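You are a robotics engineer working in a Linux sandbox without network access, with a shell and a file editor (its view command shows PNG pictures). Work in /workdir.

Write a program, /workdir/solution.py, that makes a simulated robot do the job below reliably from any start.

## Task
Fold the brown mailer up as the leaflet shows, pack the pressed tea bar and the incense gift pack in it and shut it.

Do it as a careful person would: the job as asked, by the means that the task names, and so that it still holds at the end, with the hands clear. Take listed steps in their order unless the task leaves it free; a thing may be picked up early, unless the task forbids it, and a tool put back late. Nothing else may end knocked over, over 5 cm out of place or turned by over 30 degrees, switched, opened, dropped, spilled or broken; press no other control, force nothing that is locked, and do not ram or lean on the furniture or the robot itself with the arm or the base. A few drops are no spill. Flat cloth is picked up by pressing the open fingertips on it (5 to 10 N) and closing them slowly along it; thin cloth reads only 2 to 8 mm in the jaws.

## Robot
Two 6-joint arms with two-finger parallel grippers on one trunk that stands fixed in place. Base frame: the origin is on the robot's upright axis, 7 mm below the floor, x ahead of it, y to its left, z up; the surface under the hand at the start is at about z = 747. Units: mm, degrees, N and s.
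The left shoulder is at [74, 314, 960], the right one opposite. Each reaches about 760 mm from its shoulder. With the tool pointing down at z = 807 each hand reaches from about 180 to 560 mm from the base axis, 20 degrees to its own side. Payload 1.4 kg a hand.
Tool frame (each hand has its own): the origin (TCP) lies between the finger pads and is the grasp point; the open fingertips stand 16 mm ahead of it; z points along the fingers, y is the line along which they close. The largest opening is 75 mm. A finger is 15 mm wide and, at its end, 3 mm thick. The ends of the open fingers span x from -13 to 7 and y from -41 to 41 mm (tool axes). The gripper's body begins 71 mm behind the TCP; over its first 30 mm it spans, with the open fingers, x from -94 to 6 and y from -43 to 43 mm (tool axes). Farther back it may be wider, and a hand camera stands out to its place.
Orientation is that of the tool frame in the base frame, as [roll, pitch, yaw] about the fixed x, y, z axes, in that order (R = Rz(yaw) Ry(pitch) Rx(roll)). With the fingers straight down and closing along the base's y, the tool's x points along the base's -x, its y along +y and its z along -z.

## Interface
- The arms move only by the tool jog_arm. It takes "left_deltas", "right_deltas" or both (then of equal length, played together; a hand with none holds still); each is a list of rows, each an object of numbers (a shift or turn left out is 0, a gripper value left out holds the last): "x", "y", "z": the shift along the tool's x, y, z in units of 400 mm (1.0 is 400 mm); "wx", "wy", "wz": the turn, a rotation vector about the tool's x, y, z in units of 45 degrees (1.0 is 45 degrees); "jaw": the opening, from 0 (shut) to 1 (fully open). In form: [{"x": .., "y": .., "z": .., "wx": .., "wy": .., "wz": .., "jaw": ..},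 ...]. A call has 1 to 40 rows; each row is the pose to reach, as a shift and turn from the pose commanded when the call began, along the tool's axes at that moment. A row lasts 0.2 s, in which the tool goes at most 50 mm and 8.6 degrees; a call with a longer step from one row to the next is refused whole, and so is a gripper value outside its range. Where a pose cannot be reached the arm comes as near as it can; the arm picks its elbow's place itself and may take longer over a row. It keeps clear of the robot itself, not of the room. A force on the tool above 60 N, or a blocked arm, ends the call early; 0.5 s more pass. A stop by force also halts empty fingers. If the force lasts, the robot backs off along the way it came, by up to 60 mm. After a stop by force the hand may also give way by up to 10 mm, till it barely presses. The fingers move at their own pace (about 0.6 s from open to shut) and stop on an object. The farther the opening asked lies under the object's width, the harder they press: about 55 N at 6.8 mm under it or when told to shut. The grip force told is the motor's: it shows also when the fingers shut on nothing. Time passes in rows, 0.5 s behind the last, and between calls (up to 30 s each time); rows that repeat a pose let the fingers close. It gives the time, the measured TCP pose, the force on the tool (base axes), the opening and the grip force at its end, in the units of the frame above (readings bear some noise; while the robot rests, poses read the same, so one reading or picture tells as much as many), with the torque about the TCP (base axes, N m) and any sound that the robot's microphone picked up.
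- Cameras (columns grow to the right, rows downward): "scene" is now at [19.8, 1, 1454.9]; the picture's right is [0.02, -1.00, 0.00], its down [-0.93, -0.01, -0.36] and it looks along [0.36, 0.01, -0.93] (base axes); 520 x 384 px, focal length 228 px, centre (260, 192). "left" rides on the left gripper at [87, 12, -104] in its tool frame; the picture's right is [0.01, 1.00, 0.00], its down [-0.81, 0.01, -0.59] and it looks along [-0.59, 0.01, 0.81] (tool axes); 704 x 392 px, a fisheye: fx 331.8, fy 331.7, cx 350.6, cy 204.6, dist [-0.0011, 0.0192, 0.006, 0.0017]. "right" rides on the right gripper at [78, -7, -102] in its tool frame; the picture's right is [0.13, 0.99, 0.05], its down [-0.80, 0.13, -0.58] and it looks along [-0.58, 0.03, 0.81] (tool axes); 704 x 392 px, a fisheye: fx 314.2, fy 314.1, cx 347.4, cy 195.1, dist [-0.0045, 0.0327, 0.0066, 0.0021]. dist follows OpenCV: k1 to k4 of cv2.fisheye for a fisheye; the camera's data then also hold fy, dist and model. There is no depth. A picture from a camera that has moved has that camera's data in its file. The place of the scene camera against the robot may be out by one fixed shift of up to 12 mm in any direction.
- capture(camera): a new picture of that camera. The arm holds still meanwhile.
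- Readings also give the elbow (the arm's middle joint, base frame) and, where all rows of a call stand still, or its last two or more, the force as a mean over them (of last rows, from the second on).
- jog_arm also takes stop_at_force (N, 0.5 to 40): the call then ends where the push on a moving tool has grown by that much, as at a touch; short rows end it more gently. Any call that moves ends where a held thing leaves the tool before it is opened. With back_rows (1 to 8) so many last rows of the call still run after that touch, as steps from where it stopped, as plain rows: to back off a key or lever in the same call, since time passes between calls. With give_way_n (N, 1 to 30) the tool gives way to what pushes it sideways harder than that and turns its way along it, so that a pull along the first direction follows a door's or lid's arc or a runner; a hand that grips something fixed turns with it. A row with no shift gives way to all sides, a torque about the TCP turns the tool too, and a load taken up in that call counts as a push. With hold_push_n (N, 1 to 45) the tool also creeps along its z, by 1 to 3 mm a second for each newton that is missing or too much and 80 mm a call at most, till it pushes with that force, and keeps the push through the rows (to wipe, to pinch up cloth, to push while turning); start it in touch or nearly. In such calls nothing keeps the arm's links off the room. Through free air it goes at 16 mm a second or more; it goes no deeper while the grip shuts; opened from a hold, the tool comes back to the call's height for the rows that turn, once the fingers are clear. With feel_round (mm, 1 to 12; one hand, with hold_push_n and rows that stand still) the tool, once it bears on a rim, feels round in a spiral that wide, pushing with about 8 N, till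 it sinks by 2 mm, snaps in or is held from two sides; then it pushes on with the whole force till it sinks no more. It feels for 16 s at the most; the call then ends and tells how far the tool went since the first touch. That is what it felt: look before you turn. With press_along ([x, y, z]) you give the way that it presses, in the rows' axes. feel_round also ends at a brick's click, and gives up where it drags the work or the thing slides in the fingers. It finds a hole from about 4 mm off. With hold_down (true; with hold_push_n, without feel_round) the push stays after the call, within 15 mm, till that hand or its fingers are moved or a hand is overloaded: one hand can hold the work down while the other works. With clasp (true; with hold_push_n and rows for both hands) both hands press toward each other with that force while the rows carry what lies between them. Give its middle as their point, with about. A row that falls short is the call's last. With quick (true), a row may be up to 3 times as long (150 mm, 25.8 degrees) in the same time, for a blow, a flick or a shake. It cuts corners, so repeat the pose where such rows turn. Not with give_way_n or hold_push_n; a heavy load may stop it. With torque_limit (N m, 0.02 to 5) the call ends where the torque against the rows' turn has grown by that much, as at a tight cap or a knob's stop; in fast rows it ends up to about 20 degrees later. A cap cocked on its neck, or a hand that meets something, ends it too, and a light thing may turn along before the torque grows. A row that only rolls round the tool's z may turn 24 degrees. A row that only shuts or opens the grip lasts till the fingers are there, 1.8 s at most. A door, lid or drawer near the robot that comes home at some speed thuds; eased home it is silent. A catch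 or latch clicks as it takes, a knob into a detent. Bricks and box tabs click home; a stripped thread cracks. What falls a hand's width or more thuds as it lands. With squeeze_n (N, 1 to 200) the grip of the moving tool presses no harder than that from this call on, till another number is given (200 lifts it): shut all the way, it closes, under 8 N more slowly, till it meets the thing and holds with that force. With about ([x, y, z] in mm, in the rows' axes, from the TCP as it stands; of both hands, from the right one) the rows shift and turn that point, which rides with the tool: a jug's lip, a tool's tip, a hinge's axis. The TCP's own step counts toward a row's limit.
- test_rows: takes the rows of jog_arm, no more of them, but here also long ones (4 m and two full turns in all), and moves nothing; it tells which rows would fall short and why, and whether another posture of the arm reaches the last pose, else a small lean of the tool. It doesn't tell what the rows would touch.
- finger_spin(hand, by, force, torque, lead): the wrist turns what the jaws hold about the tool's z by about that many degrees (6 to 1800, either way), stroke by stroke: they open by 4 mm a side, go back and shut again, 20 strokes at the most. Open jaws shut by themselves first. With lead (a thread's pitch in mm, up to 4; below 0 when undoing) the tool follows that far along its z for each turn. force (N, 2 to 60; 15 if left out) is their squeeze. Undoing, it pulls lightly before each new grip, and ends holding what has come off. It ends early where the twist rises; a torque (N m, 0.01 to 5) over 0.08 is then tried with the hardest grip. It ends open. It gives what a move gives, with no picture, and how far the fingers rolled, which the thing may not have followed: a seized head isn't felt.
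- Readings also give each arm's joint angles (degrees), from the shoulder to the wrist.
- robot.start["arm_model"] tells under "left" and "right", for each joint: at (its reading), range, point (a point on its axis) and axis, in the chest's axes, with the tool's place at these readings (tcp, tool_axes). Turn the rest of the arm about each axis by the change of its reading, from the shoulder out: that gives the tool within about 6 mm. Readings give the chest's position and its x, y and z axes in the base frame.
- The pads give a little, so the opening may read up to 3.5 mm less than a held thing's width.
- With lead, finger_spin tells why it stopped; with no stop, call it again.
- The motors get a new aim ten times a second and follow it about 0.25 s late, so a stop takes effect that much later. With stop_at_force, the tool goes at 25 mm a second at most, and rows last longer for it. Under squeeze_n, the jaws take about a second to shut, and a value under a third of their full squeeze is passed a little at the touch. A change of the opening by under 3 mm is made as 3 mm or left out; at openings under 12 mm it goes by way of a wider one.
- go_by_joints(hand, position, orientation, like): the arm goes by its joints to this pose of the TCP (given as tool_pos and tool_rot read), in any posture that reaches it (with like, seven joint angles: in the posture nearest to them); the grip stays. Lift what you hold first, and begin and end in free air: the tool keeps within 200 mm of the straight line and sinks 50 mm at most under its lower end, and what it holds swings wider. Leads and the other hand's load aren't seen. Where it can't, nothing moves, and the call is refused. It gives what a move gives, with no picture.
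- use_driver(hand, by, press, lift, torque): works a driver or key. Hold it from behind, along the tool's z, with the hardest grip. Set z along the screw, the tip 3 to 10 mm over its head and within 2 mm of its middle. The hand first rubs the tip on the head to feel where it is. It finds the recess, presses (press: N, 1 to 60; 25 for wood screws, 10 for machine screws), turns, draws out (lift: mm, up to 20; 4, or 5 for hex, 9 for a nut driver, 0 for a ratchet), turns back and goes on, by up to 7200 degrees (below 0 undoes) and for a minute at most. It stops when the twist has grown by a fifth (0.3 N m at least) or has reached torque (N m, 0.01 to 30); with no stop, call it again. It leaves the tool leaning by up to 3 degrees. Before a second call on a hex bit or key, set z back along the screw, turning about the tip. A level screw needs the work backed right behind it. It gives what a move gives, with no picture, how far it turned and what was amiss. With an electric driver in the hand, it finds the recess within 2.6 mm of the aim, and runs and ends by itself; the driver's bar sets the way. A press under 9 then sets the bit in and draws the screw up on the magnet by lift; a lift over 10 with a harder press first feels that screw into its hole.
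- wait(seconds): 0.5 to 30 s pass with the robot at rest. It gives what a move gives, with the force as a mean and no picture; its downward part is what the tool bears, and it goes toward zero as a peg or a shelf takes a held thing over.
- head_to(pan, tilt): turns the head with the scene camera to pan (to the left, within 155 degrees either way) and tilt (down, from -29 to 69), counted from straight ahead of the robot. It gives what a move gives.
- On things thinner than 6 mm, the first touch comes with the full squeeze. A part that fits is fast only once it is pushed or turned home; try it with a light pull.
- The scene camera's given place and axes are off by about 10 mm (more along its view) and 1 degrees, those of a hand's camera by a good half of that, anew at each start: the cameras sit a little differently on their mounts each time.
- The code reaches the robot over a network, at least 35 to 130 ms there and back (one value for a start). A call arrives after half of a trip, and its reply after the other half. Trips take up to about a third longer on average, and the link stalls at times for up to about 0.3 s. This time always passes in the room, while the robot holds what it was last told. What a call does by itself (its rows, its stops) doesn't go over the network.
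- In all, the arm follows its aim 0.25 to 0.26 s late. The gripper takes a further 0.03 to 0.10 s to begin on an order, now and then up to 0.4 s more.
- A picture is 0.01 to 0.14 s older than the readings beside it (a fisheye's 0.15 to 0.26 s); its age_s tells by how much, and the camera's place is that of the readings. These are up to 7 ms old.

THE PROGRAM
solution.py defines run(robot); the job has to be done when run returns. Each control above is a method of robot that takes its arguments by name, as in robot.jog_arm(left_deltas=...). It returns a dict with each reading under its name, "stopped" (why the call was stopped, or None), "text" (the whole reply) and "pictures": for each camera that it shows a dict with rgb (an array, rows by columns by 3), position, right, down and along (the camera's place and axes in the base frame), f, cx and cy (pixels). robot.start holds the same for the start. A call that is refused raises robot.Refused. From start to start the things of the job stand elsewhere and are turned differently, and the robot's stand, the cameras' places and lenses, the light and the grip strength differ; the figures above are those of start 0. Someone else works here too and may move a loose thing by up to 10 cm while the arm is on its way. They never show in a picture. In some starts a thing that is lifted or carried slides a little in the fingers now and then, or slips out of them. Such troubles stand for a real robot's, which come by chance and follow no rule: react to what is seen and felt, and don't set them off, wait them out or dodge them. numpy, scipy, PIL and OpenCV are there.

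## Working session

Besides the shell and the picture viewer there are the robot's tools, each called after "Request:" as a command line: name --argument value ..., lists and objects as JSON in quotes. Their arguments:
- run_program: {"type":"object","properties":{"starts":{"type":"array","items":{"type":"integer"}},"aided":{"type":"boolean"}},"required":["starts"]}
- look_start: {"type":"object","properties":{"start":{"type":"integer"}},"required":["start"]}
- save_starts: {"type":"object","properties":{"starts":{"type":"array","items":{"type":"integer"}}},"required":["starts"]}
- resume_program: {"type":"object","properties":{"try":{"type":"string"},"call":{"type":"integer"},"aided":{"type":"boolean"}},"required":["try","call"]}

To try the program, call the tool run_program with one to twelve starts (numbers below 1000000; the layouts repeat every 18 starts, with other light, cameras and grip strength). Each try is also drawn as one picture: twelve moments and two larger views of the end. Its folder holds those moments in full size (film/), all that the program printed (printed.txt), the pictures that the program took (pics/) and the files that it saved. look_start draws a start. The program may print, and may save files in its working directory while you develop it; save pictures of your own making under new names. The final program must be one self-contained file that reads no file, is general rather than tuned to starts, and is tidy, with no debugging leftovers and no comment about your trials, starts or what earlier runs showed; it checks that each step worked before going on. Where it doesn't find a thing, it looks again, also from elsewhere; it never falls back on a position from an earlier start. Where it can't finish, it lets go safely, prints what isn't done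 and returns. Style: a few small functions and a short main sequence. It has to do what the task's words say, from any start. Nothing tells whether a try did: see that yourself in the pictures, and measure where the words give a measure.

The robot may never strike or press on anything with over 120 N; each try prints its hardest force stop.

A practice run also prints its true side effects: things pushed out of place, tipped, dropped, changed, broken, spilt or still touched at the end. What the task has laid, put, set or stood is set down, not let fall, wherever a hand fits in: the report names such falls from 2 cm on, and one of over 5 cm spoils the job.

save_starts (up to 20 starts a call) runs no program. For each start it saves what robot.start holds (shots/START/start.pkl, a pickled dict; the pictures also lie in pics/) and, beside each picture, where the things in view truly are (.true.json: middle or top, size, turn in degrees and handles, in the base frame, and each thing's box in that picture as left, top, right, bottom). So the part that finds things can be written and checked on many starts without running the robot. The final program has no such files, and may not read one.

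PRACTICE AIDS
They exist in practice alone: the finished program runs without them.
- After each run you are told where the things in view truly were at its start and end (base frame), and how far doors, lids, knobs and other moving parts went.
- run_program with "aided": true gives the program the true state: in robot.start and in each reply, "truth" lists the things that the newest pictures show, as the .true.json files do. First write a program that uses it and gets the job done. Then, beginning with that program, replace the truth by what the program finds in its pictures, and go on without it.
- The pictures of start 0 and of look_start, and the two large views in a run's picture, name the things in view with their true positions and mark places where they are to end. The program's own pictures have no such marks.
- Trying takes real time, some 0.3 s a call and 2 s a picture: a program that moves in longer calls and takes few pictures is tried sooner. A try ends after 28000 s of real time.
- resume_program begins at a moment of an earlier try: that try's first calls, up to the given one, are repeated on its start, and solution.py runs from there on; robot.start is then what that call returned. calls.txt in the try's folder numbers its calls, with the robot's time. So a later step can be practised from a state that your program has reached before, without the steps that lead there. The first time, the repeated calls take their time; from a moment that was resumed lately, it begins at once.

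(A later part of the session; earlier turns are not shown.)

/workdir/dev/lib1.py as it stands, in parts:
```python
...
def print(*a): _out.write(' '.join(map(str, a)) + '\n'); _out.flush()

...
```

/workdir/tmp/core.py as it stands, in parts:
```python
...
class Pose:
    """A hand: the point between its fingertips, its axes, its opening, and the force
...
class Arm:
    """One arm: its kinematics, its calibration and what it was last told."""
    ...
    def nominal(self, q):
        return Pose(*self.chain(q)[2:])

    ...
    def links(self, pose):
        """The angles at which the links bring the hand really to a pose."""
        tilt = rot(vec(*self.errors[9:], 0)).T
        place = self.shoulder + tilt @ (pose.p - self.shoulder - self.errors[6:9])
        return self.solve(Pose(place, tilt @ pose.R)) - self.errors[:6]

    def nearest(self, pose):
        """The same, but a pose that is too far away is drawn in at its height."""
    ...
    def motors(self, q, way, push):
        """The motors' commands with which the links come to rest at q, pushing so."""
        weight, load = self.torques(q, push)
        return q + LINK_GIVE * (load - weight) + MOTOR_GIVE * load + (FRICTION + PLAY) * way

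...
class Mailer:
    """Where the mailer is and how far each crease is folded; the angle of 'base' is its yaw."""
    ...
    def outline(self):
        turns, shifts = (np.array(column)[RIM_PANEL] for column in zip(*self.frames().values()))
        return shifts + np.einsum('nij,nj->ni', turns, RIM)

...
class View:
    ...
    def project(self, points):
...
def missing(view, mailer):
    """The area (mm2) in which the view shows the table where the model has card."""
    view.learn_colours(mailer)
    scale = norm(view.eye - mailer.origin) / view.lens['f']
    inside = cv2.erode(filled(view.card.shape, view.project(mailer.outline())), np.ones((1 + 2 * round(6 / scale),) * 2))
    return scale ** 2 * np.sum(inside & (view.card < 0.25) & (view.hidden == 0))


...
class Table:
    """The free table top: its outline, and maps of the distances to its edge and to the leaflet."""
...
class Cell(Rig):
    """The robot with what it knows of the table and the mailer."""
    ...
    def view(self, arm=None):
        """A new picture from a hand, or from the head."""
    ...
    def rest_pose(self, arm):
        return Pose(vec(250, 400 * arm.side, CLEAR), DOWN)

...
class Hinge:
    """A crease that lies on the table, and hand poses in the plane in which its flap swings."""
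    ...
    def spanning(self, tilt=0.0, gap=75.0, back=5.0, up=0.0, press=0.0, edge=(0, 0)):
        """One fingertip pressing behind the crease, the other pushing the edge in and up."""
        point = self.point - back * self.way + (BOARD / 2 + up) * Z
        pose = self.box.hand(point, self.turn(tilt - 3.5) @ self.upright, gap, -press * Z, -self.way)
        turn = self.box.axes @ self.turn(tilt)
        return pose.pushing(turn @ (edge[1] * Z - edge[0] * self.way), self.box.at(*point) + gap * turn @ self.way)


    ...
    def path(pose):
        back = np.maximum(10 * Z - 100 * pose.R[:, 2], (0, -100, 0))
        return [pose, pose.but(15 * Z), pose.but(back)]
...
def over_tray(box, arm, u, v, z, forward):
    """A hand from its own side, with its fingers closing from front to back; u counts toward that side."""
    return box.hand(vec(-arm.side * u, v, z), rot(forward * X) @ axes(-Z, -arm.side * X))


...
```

```bash
cd /workdir && ./a 054_start6 638 656 | cut -c1-120; echo; ./a 054_start3 657 672| cut -c1-120
```

```text
638 r[-14. 12.8 197.8] F[2 -3 -1] g50.1/0 | 
639 r[-13.9 11.3 167.5] F[0 0 1] g50.1/0 | Tk=72
640 r[-12.8 19.5 162.4] F[3 -4 0] g50.1/0 | Tk=81 Lid=17
641 r[-12.7 24.4 146.6] F[2 -4 2] g50.1/1 | Tk=107
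642 r[-11.2 9.4 131.7] F[-2 1 3] g39.4/1 | Tk=115 Lid=26
643 r[-11.6 8. 137.4] F[1 -1 1] g39.4/0 | Tk=107 Lid=24
644 r[-11.8 8.7 138.6] F[2 -3 0] g39.4/0 | Tk=105 Lid=23
645 r[-12. 5. 129.7] F[-1 1 3] g42.5/0 | Tk=110 Lid=27
646 r[-12.5 2.1 129.2] F[-1 2 2] g42.5/0 | 
647 r[-12.6 1.3 128.8] F[-1 0 2] g42.5/1 | 
648 r[-14.4 -1.2 123.2] F[-1 1 2] g45.8/0 | Tk=113 Lid=29
649 r[-14.9 -2.3 121.2] F[-1 3 3] g45.8/1 | Tk=115
650 r[-15.5 -2.3 120. ] F[0 2 3] g45.8/0 | Tk=116
651 r[-16.3 -1.8 114.2] F[1 4 2] g46.1/3 | Tk=124
652 r[-19.1 -0.9 108.4] F[2 0 6] g46.3/4 | Tk=126
653 r[-19.7 -1.1 106.9] F[0 1 7] g46.1/3 | 
654 r[-19. 3.1 103.2] F[0 2 3] g46.1/3 | Tk=125 B=91 Rw=83
655 r[-19.9 1.2 102.9] F[-2 3 4] g46.3/3 | 
656 r[-19.2 1.8 102.5] F[-2 3 3] g46.3/4 | 

657 r[-13.9 14.4 191.4] F[3 -4 -2] g50.0/0 | 
658 r[-14.3 15.6 162.9] F[0 0 1] g50.0/0 | Tk=88
659 r[-12.6 19.3 161.2] F[0 -1 1] g50.0/0 | Tk=90 Lid=12
660 r[-12.4 23.1 145. ] F[3 -5 1] g50.0/1 | Tk=110 Lid=13
661 r[-10.8 10.1 133.9] F[-1 2 2] g39.6/2 | Tk=118 Lid=19
662 r[-11.6 10.2 134.4] F[0 -1 0] g39.6/2 | 
663 r[-11.3 9.8 136.1] F[2 -2 0] g39.6/1 | Tk=114
664 r[-11.6 4.4 133.3] F[-2 3 3] g42.6/1 | Tk=112 Lid=22
665 r[-11.9 1.9 131.6] F[0 1 2] g42.8/0 | Lid=23
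666 r[-12.2 0.1 129.9] F[-1 3 2] g42.8/2 | Lid=24
667 r[-13.9 -4.9 119.5] F[0 3 3] g45.8/1 | Tk=116 Lid=29 B=91
668 r[-14.4 -5.9 118.5] F[-1 2 4] g46.0/1 | Tk=117
669 r[-14.9 -5.8 117.3] F[0 2 3] g46.0/1 | Tk=119
670 r[-15.8 -5.8 111.9] F[0 4 4] g46.4/3 | Tk=125
671 r[-17.5 -5.9 107.4] F[2 0 5] g46.2/3 | Tk=126
672 r[-18.6 -5.4 105.1] F[0 0 6] g46.4/4 | 
```

```bash
cd /workdir && grep -h "out of reach" runs/054_start*/all.txt | cut -c1-600; cat a; ./a 054_start1 422 463 g | cut -c1-150; ls runs/054_start1; sed -n 459,461p runs/054_start1/calls.txt | cut -c1-300
```

```text
88 r[-41.1 -86.2  15.2] F[ 0 -1  2] g71.0/0 | F=16 M(405, -36, 742, 15, 0) right hand out of reach, approached as far as the arm can: row 1 (row 1: the arm can't take that pose from this posture; short by 0.0 mm and 3.0 degrees)
160 l[-33.9 244.1  11.8] F[1 0 2] g69.1/0 | Tk=15 M(382, -34, 742, 1, 0) left hand out of reach, approached as far as the arm can: row 1 (row 1: the arm can't take that pose from this posture; short by 0.0 mm and 4.0 degrees)
459 l[ 21.2 -24.4  95.1] F[-4 -4 -1] g33.6/14 | I(359, -15, 839, -91, 6) left hand out of reach, approached as far as the arm can: row 15 (row 15: joint 4 at its end (1 is at the shoulder); short by 6.0 mm and 0.0 degrees)
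#!/bin/bash
awk -v a=$2 -v b=$3 '$1+0>0{n=$1} n>=a&&n<=b' /workdir/runs/$1*/all.txt | cut -c1-220 | sed 's/  */ /g;s/\[ /[/g' | if [ -z "$4" ]; then sed 's/ T([^)]*)//;s/ I([^)]*)//'; else cat; fi
422 | 
MARK side-1 422
== pack the pressed tea bar t 921.2
> lay_in pressed tea bar @422
423 l[-281.6 36.9 156.3] F[0 -1 -2] g75.0/0 r[285.3 36. 160.1] F[1 2 0] g75.0/0 | 
424 l[-415.6 -126.7 225.1] F[0 2 0] g75.0/0 r[401.8 -126. 213.2] F[1 1 0] g75.0/0 | 
pick pressed tea bar right Good(middle=array([390.7, -407. , 737.3]), way=array([-1., 0., 0.]), length=82.60833740234375, width=34.06591796875) 0 50.9
426 r[396.2 38. 114.1] F[0 -2 0] g75.0/0 | 
427 r[394.1 38.6 72.8] F[0 0 1] g75.0/0 | 
 closer Good(middle=array([402.4, -414. , 737.3]), way=array([-1., 0., 0.]), length=61.233795166015625, width=40.0)
429 r[399.7 50.3 73.5] F[-1 -2 -1] g75.0/0 | 
 closer Good(middle=array([407.2, -411.5, 737.3]), way=array([-1., 0., 0.]), length=51.507476806640625, width=35.0)
431 r[394.9 58.4 5.2] F[-1 0 4] g75.0/0 | 
432 r[396.6 58.9 4.2] F[1 -1 1] g42.8/15 | T(381, -409, 749, -179, 0)
433 r[395.8 57.1 23.7] F[1 0 -2] g42.8/15 | T(380, -408, 767, -179, 0)
 gap 42.8
434 r[213. -10.3 33.1] F[-1 3 -2] g42.8/16 | T(362, -272, 779, -92, 15)
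 gap 42.8
435 r[-27.5 -19. 100.1] F[4 -1 -1] g42.8/15 | T(362, -32, 849, -91, 15)
 gap 42.8
436 r[-27.8 4.3 16. ] F[2 -2 0] g42.8/15 | T(386, -33, 765, -91, 15)
 gap 42.8
437 r[-28.7 5.5 16.9] F[0 0 0] g50.6/0 | T(389, -32, 752, -90, 0)
438 r[-25.1 -19.4 101.3] F[0 0 -1] g50.6/0 | 
439 r[-4.6 -35.1 85.1] F[-2 1 1] g0.0/39 | T(401, -33, 752, -101, 0)
440 r[189.5 -48.8 103.2] F[-2 1 0] g0.0/38 | 
441 l[-283. 35.6 145.4] F[0 -4 0] g75.0/0 r[282.9 37.3 147.1] F[-1 -2 -1] g75.0/0 | 
 look 444 pics 93 (901, [0, 0, 0]) [386.3 -12.8] -92 err [4.3 2.2] 0.3 Rfe=7 Rbe=5 Lfe=-4 Lbe=-7 | true 
445 l[-283.7 34.8 157.3] F[0 -2 -2] g75.0/0 r[282.4 36.4 157.7] F[0 0 -1] g75.0/0 | 
446 l[-414.8 -127.2 225. ] F[-1 2 1] g75.0/0 r[397.9 -125.7 211.6] F[0 2 0] g75.0/0 | 
packed at [17.7 25.7 0. ]
448 | 
MARK pre 448
== pack the incense gift pack t 968.8
> lay_in incense gift pack @448
449 l[-414.9 -127.2 225. ] F[0 1 1] g75.0/0 r[397.9 -125.7 211.6] F[0 1 1] g75.0/0 | 
450 l[-414.9 -127.2 225. ] F[0 2 1] g75.0/0 r[397.9 -125.7 211.6] F[1 2 0] g75.0/0 | 
pick incense gift pack left Good(middle=array([310.2, 423.7, 737.3]), way=array([-0.8, 0.6, 0. ]), length=102.64898681640625, width=13.125295639038086
452 l[-429.6 -62.8 115.1] F[-1 0 0] g75.0/0 | 
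453 l[-427.8 -65.4 72.9] F[0 0 0] g75.0/0 | 
 closer Good(middle=array([307.9, 423.9, 737.3]), way=array([-0.8, 0.6, 0. ]), length=105.94902038574219, width=24.256919860839844)
455 l[-425.8 -73.7 4. ] F[1 0 1] g75.0/0 | 
456 l[-425. -75. 2.5] F[0 -1 1] g33.6/14 | I(308, 423, 750, -36, 0)
457 l[-427.2 -68.1 26.4] F[0 0 -1] g33.6/14 | I(315, 425, 773, -36, 1)
 gap 33.6
458 l[-212. -20.1 30.9] F[0 -1 -1] g33.6/14 | I(372, 216, 776, -91, 6)
 gap 33.6
459 l[21.2 -24.4 95.1] F[-4 -4 -1] g33.6/14 | I(359, -15, 839, -91, 6) left hand out of reach, approached as far as the arm can: row 15 (row 15: joint
MISHAP a hand fell short
460 l[-15.8 -55.9 159.2] F[4 3 2] g41.4/0 | I(355, -19, 753, -90, 0)
461 r[398.8 -128.6 215.4] F[1 0 -1] g75.0/0 | 
462 l[-193. -25.6 160.2] F[1 2 0] g41.4/0 r[398.8 -128.5 215.4] F[0 0 0] g75.0/0 | 
463 | 
all.txt
calls.txt
film
film.png
log.pkl
out.txt
pics
printed.txt
solution.py
state_back.pkl
state_cal.pkl
state_ears.pkl
state_front.pkl
state_inc.pkl
state_pre.pkl
state_room.pkl
state_side-1.pkl
state_side.pkl
state_side1.pkl
state_tuck.pkl
state_wings.pkl
459 987.4 s jog_arm
460 989.5 s jog_arm
461 990.5 s jog_arm
```

```bash
cd /workdir && cat > tmp/st.py <<'E'
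import pickle,glob,sys,numpy as np
sys.path.insert(0,'/workdir/tmp')
exec(open('/workdir/tmp/core.py').read())
np.set_printoptions(precision=1,suppress=True,linewidth=200)
say=print
def load(run,name):
    s=pickle.load(open(glob.glob(f'/workdir/runs/{run}')[0]+f'/state_{name}.pkl','rb'))
    c=Cell.__new__(Cell); c.left,c.right=c.arms=Arm('left',1),Arm('right',-1); c.__dict__|=s['d']
    c.box=Mailer(s['box'][0],0); c.box.angle=s['box'][1]
    c.table = Table.__new__(Table); c.table.to_edge, c.table.to_leaflet, c.table.outline = s['table'][0].astype(np.float32), 2 * s['table'][1].astype(np.float32), s['table'][2]
    for a,(e,w,m,aim,cmd,ad) in zip(c.arms,s['arms']): a.errors,a.way,a.mount,a.aim,a.command,a.adrift=e,w,m,Pose(*aim),Pose(*cmd),ad
    return c
E
cat > tmp/k.py <<'E'
exec(open('/workdir/tmp/st.py').read())
c=load('054_start1','pre'); a=c.left; print(a.errors, c.right.errors)
for u in (200,100,0,-30):
  p=over_tray(c.box,a,u,-24,90,-4); print(a.links(p), a.nearest(p), a.motors(a.nearest(p),0,p.push))
s=pickle.load(open('shots/1/start.pkl','rb'))
for k in ('left','right'): print([j['range'] for j in s['arm_model'][k]['joints']] if 'joints' in s['arm_model'][k] else s['arm_model'][k])
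E
python3 tmp/k.py
```

```text
[  0.3   0.4   0.1  -3.4   2.2   1.8 -10.9   1.2  -0.1  -0.2  -0.3] [-0.3  0.9  0.2  1.2 -1.3 -0.3 10.9 -1.2  0.1 -0.6 -0.9]
[ 25.2  27.9 101.5  57.4  86.3 -68. ] [ 25.2  27.9 101.5  57.4  86.3 -68. ] [ 25.2  27.9 101.5  57.6  86.3 -68. ]
[ 37.9  38.1  85.   63.3  85.4 -55.4] [ 37.9  38.1  85.   63.3  85.4 -55.4] [ 37.9  38.1  85.   63.5  85.4 -55.4]
[ 47.5  54.8  55.3  75.9  84.9 -45.8] [ 47.5  54.8  55.3  75.9  84.9 -45.8] [ 47.5  54.8  55.3  76.1  84.9 -45.8]
[ 49.9  63.4  39.   83.5  84.7 -43.4] [ 49.9  63.4  39.   83.5  84.7 -43.4] [ 49.9  63.4  39.   83.7  84.7 -43.4]
{'at': [18.51, 16.82, 0.0, 91.33, 71.84, 89.67, 18.45], 'range': [[-148.0, 173.0], [-88.0, 118.0], [0.0, 0.0], [2.0, 175.0], [-88.0, 88.0], [2.0, 178.0], [-118.0, 118.0]], 'point': [[60.0, 300.0, -40.9], [79.0, 293.6, 0.0], [79.0, 293.6, 0.0], [151.4, 269.4, 252.7], [389.9, 189.5, 233.4], [427.4, 177.0, 159.4], [389.9, 189.4, 124.1]], 'axis': [[0.0, 0.0, -1.0], [0.3175, 0.9483, 0.0], [0.0, 0.0, 0.0], [0.3175, 0.9483, 0.0], [0.3175, 0.9483, 0.0], [0.9483, -0.3175, 0.0001], [0.0017, 0.0055, 1.0]], 'slides': [False, False, False, False, False, False, False], 'tcp': [345.6, 188.7, -6.8], 'tool_axes': [[-1.0, 0.0011, 0.0017], [0.001, 1.0, -0.0055], [-0.0017, -0.0055, -1.0]]}
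{'at': [33.6, 19.94, 0.0, 86.96, 72.74, 89.45, 33.43], 'range': [[-148.0, 173.0], [-88.0, 118.0], [0.0, 0.0], [2.0, 175.0], [-88.0, 88.0], [2.0, 178.0], [-118.0, 118.0]], 'point': [[60.0, -300.0, -40.9], [76.6, -288.9, 0.0], [76.6, -288.9, 0.0], [151.6, -239.1, 248.2], [361.4, -99.7, 234.4], [394.7, -77.6, 160.6], [361.8, -99.1, 125.1]], 'axis': [[0.0, 0.0, 1.0], [-0.5534, 0.8329, 0.0], [0.0, 0.0, 0.0], [-0.5534, 0.8329, 0.0], [-0.5534, 0.8329, 0.0], [-0.8329, -0.5534, -0.0063], [-0.0001, 0.0115, -0.9999]], 'slides': [False, False, False, False, False, False, False], 'tcp': [317.8, -97.7, -5.9], 'tool_axes': [[-1.0, -0.003, 0.0001], [-0.003, 0.9999, 0.0115], [-0.0001, 0.0115, -0.9999]]}
```

```bash
cd /workdir
cat m.py; ./a 054_start15 51 70 g | cut -c1-160; ./a 054_start6 50 68 g | cut -c1-160; python3 m.py 054_start15 "[44,19,20,21]" 2 1
```

```text
import sys,glob,pickle,cv2,numpy as np,os
# montage of logged pictures: m.py [run] [indices] [cols] [scale]
if os.path.exists('tmp/a.png'): os.remove('tmp/a.png')
d=sorted(glob.glob('runs/*'),key=os.path.getmtime)[-1] if sys.argv[1]=='-' else glob.glob('runs/%s*'%sys.argv[1])[0]
L=pickle.load(open(d+'/log.pkl','rb'))[0]
idx=eval(sys.argv[2]) if len(sys.argv)>2 and sys.argv[2]!='-' else range(len(L))
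cols=int(sys.argv[3]) if len(sys.argv)>3 else 2
sc=float(sys.argv[4]) if len(sys.argv)>4 else 1
ims=[]
for i in idx:
    if i>=len(L): continue
    n,c,p=L[i];a=p['rgb'][:,:,::-1]
    a=cv2.resize(a[90:247,119:401],(704,392),interpolation=cv2.INTER_CUBIC) if c=='scene' else a[::-1,::-1].copy()
    a=cv2.resize(a,None,fx=sc,fy=sc,interpolation=cv2.INTER_AREA if sc<1 else cv2.INTER_CUBIC)
    cv2.putText(a,f'{i} {c} #{n}',(5,20),0,.6,(0,255,255),2);ims.append(a)
while len(ims)%cols: ims.append(ims[0]*0)
cv2.imwrite('tmp/a.png',np.vstack([np.hstack(ims[i:i+cols]) for i in range(0,len(ims),cols)]))
print(d,len(L))
52 l[-433.5 -34.5 214.7] F[1 0 -1] g75.1/0 r[366.3 -64.2 212.7] F[-1 -1 1] g75.1/0 | 
53 l[-433.5 -34.5 214.7] F[1 0 0] g75.1/0 r[366.3 -64.2 212.7] F[-1 0 -1] g75.1/0 | 
pick pressed tea bar left Good(middle=array([240.8, 349.3, 746.5]), way=array([-1., -0., -0.]), length=40.31597900390625, width=35.39599609375) -30 21.5
55 l[-383.1 -49.9 116. ] F[0 -2 1] g75.1/0 | 
56 l[-384.2 -45.8 78.3] F[0 0 0] g75.1/0 | 
 closer Good(middle=array([216.5, 352.5, 746.5]), way=array([1., 0., 0.]), length=85.59955596923828, width=38.58901596069336)
58 l[-389. -68.9 79.2] F[-1 2 0] g75.1/0 | 
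 closer Good(middle=array([216.5, 354.5, 746.5]), way=array([-1., 0., 0.]), length=85.0, width=33.0)
60 l[-388.3 -71.9 8.5] F[1 0 0] g75.1/0 | T(217, 424, 756, -177, 0)
61 l[-388.1 -72.4 8. ] F[-1 0 2] g0.3/0 | 
62 l[-389. -70.8 31.3] F[0 0 -2] g0.3/0 | 
 gap 0.3
MISHAP the pressed tea bar is not in the hand
63 l[-387.4 -45. 98. ] F[0 0 -2] g8.7/0 | 
64 r[366.2 -65.2 213.2] F[-1 -1 0] g75.1/0 | 
65 l[-388.4 -44.6 153.5] F[2 0 -2] g8.7/0 r[366.2 -65.2 213.3] F[-1 -1 0] g75.1/0 | 
66 l[-432.7 -32.7 212.6] F[0 2 0] g74.8/0 r[366. -66. 210.9] F[0 0 1] g75.1/0 | 
good pressed tea bar Good(middle=array([236. , 423.6, 746.5]), way=array([-0.1, 1. , 0. ]), length=34.558128356933594, width=33.28042221069336) True [209.5]
68 l[-432.7 -32.6 212.7] F[0 1 1] g74.8/0 r[366. -66. 210.9] F[1 0 1] g75.1/0 | 
69 l[-432.7 -32.6 212.7] F[0 3 1] g74.8/0 r[366. -66. 210.9] F[0 1 0] g75.1/0 | 
good incense gift pack Good(middle=array([568.4, -172.1, 746.5]), way=array([0.8, 0.5, 0. ]), length=103.71983337402344, width=23.296335220336914) False [20.5]
51 l[472.1 19.5 219.3] F[0 -1 1] g75.0/0 r[-284.9 277.8 217.5] F[1 1 0] g75.0/0 | 
52 l[472.1 19.5 219.3] F[0 -2 1] g75.0/0 r[-284.9 277.8 217.5] F[1 1 -2] g75.0/0 | 
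pick incense gift pack left Good(middle=array([486.9, 216.2, 741.2]), way=array([-0.9, -0.4, -0. ]), length=115.53529357910156, width=28.335710525512695) 0 34.2
54 l[221.4 -145.3 116.2] F[2 5 0] g75.0/0 | 
55 l[220.5 -144.1 76.2] F[1 0 1] g75.0/0 | 
 closer Good(middle=array([495.2, 221.9, 741.2]), way=array([0.9, 0.4, 0. ]), length=99.82276153564453, width=30.986351013183594)
57 l[221.9 -153.7 77. ] F[-1 -1 0] g75.0/0 | 
 closer Good(middle=array([499.9, 223.9, 741.2]), way=array([0.9, 0.4, 0. ]), length=91.20936584472656, width=31.060043334960938)
59 l[224.8 -159.5 15.7] F[0 1 5] g74.9/0 | I(531, 194, 751, -155, 0)
60 l[218.9 -162.2 16. ] F[0 0 3] g0.0/27 | I(525, 210, 752, -153, 4)
61 l[224.1 -157.6 25.8] F[0 1 -2] g0.0/28 | I(525, 210, 751, -153, 0)
 gap 0.0
MISHAP the incense gift pack is not in the hand
62 l[225.2 -158.2 97.4] F[1 3 -1] g8.1/0 | 
63 r[-285.1 278.4 218.1] F[1 1 -2] g75.0/0 | 
64 l[225.3 -157.4 157.9] F[1 0 0] g8.1/0 r[-285.1 278.4 218.1] F[1 1 0] g75.0/0 | 
65 l[474.1 17.9 219.1] F[0 -1 1] g74.6/0 r[-285.2 277.7 216.7] F[-1 0 0] g75.0/0 | 
good incense gift pack Good(middle=array([533.9, 210.7, 741.2]), way=array([0.9, 0.5, 0. ]), length=115.05258178710938, width=25.499174118041992) False [19.4]
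67 l[474.1 17.9 219.1] F[0 -2 1] g74.6/0 r[-285.2 277.7 216.7] F[0 1 1] g75.0/0 | 
68 l[474.1 17.9 219.1] F[0 -2 1] g74.6/0 r[-285.2 277.7 216.7] F[-1 0 1] g75.0/0 | 
> move_aside incense gift pack @69
runs/054_start15 60
```

View /workdir/tmp/a.png

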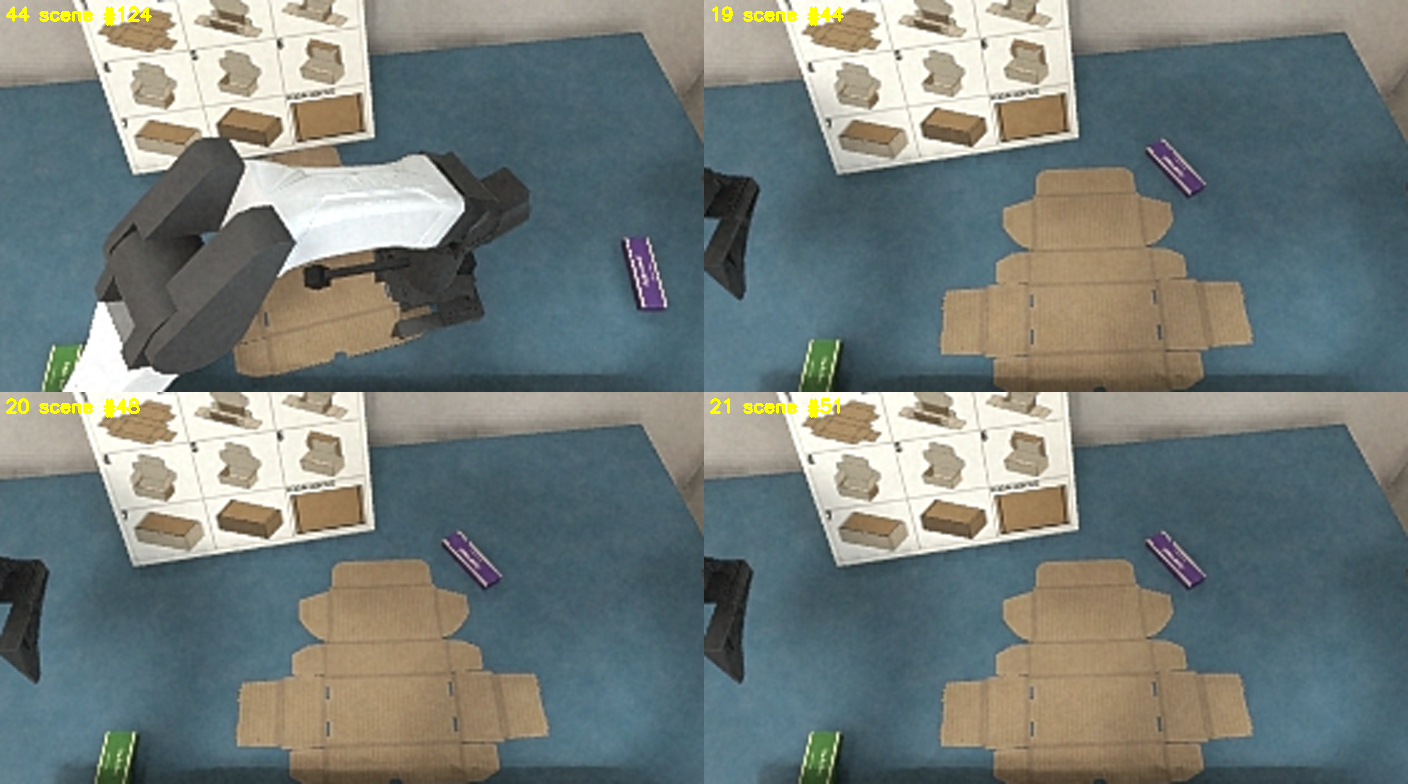

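```bash
cd /workdir && ./a 054_start15 118 130 | cut -c1-140; ls shots | tr '\n' ' '; cat > tmp/k.py <<'E'
exec(open('/workdir/tmp/st.py').read())
c=load('054_start15','room'); P,F,L=pickle.load(open('runs/054_start15/log.pkl','rb'))
l=[l for l in L if l['n']==119][0]; c.box.origin,c.box.angle=l['after']
class R:
    def capture(s,camera): return {'pictures':{camera:P[44][2]}}
c.robot=R()
h=Hinge(c.box,'front',75,-X); pose=h.spanning(back=67-h.length,up=75)
c.left.read=c.left.nominal(c.left.links(pose)); c.left.aim=pose; c.right.read=c.right.aim=c.rest_pose(c.right)
v=c.view(); print(missing(v,c.box), v.cold)
im=P[44][2]['rgb'][:,:,::-1].copy(); k=cv2.applyColorMap((v.card.clip(0,1)*255).astype(np.uint8),cv2.COLORMAP_JET); k[v.hidden>0]//=2
for p in v.project(c.box.outline()).astype(int): k[p[1],p[0]]=255
cv2.imwrite('tmp/a.png',cv2.resize(np.hstack([im[60:300,100:400],k[60:300,100:400]]),None,fx=2,fy=2))
E
python3 tmp/k.py
```

```text
120 r[274.9 -80.6 154.2] F[0 -1 -2] g75.1/0 | 
121 r[428.8 -211.8 215.6] F[-1 0 0] g75.1/0 | 
122 l[-208.6 -8.6 80.4] F[0 2 0] g74.8/0 | 
123 l[73.5 -84.8 75.5] F[-4 0 0] g74.8/0 | 
MISHAP the mailer has moved
125 l[75.3 -85.9 146. ] F[0 1 -1] g74.8/0 | 
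126 r[428.8 -213.2 216.1] F[0 0 0] g75.1/0 | 
127 l[-210.5 -12. 147.5] F[2 1 2] g74.8/0 r[428.7 -213.1 216.1] F[-1 1 -1] g75.1/0 | 
128 l[-268.9 99.6 148.3] F[1 -1 0] g74.8/0 r[273.2 -41.5 149.5] F[0 -1 0] g75.1/0 | 
 look 131 pics 45 (745, [0, 0, 0]) [347.5 68.8] -75 err [-8.5 -0.2] -0.1 | true 
> raise_front @131
pry left [75. -54. 1.5] [-1. 0. 0.] 13.7
0 1 10 11 12 13 14 15 16 17 2 3 4 5 6 7 8 9 12557.07381641405 0.018005792
```

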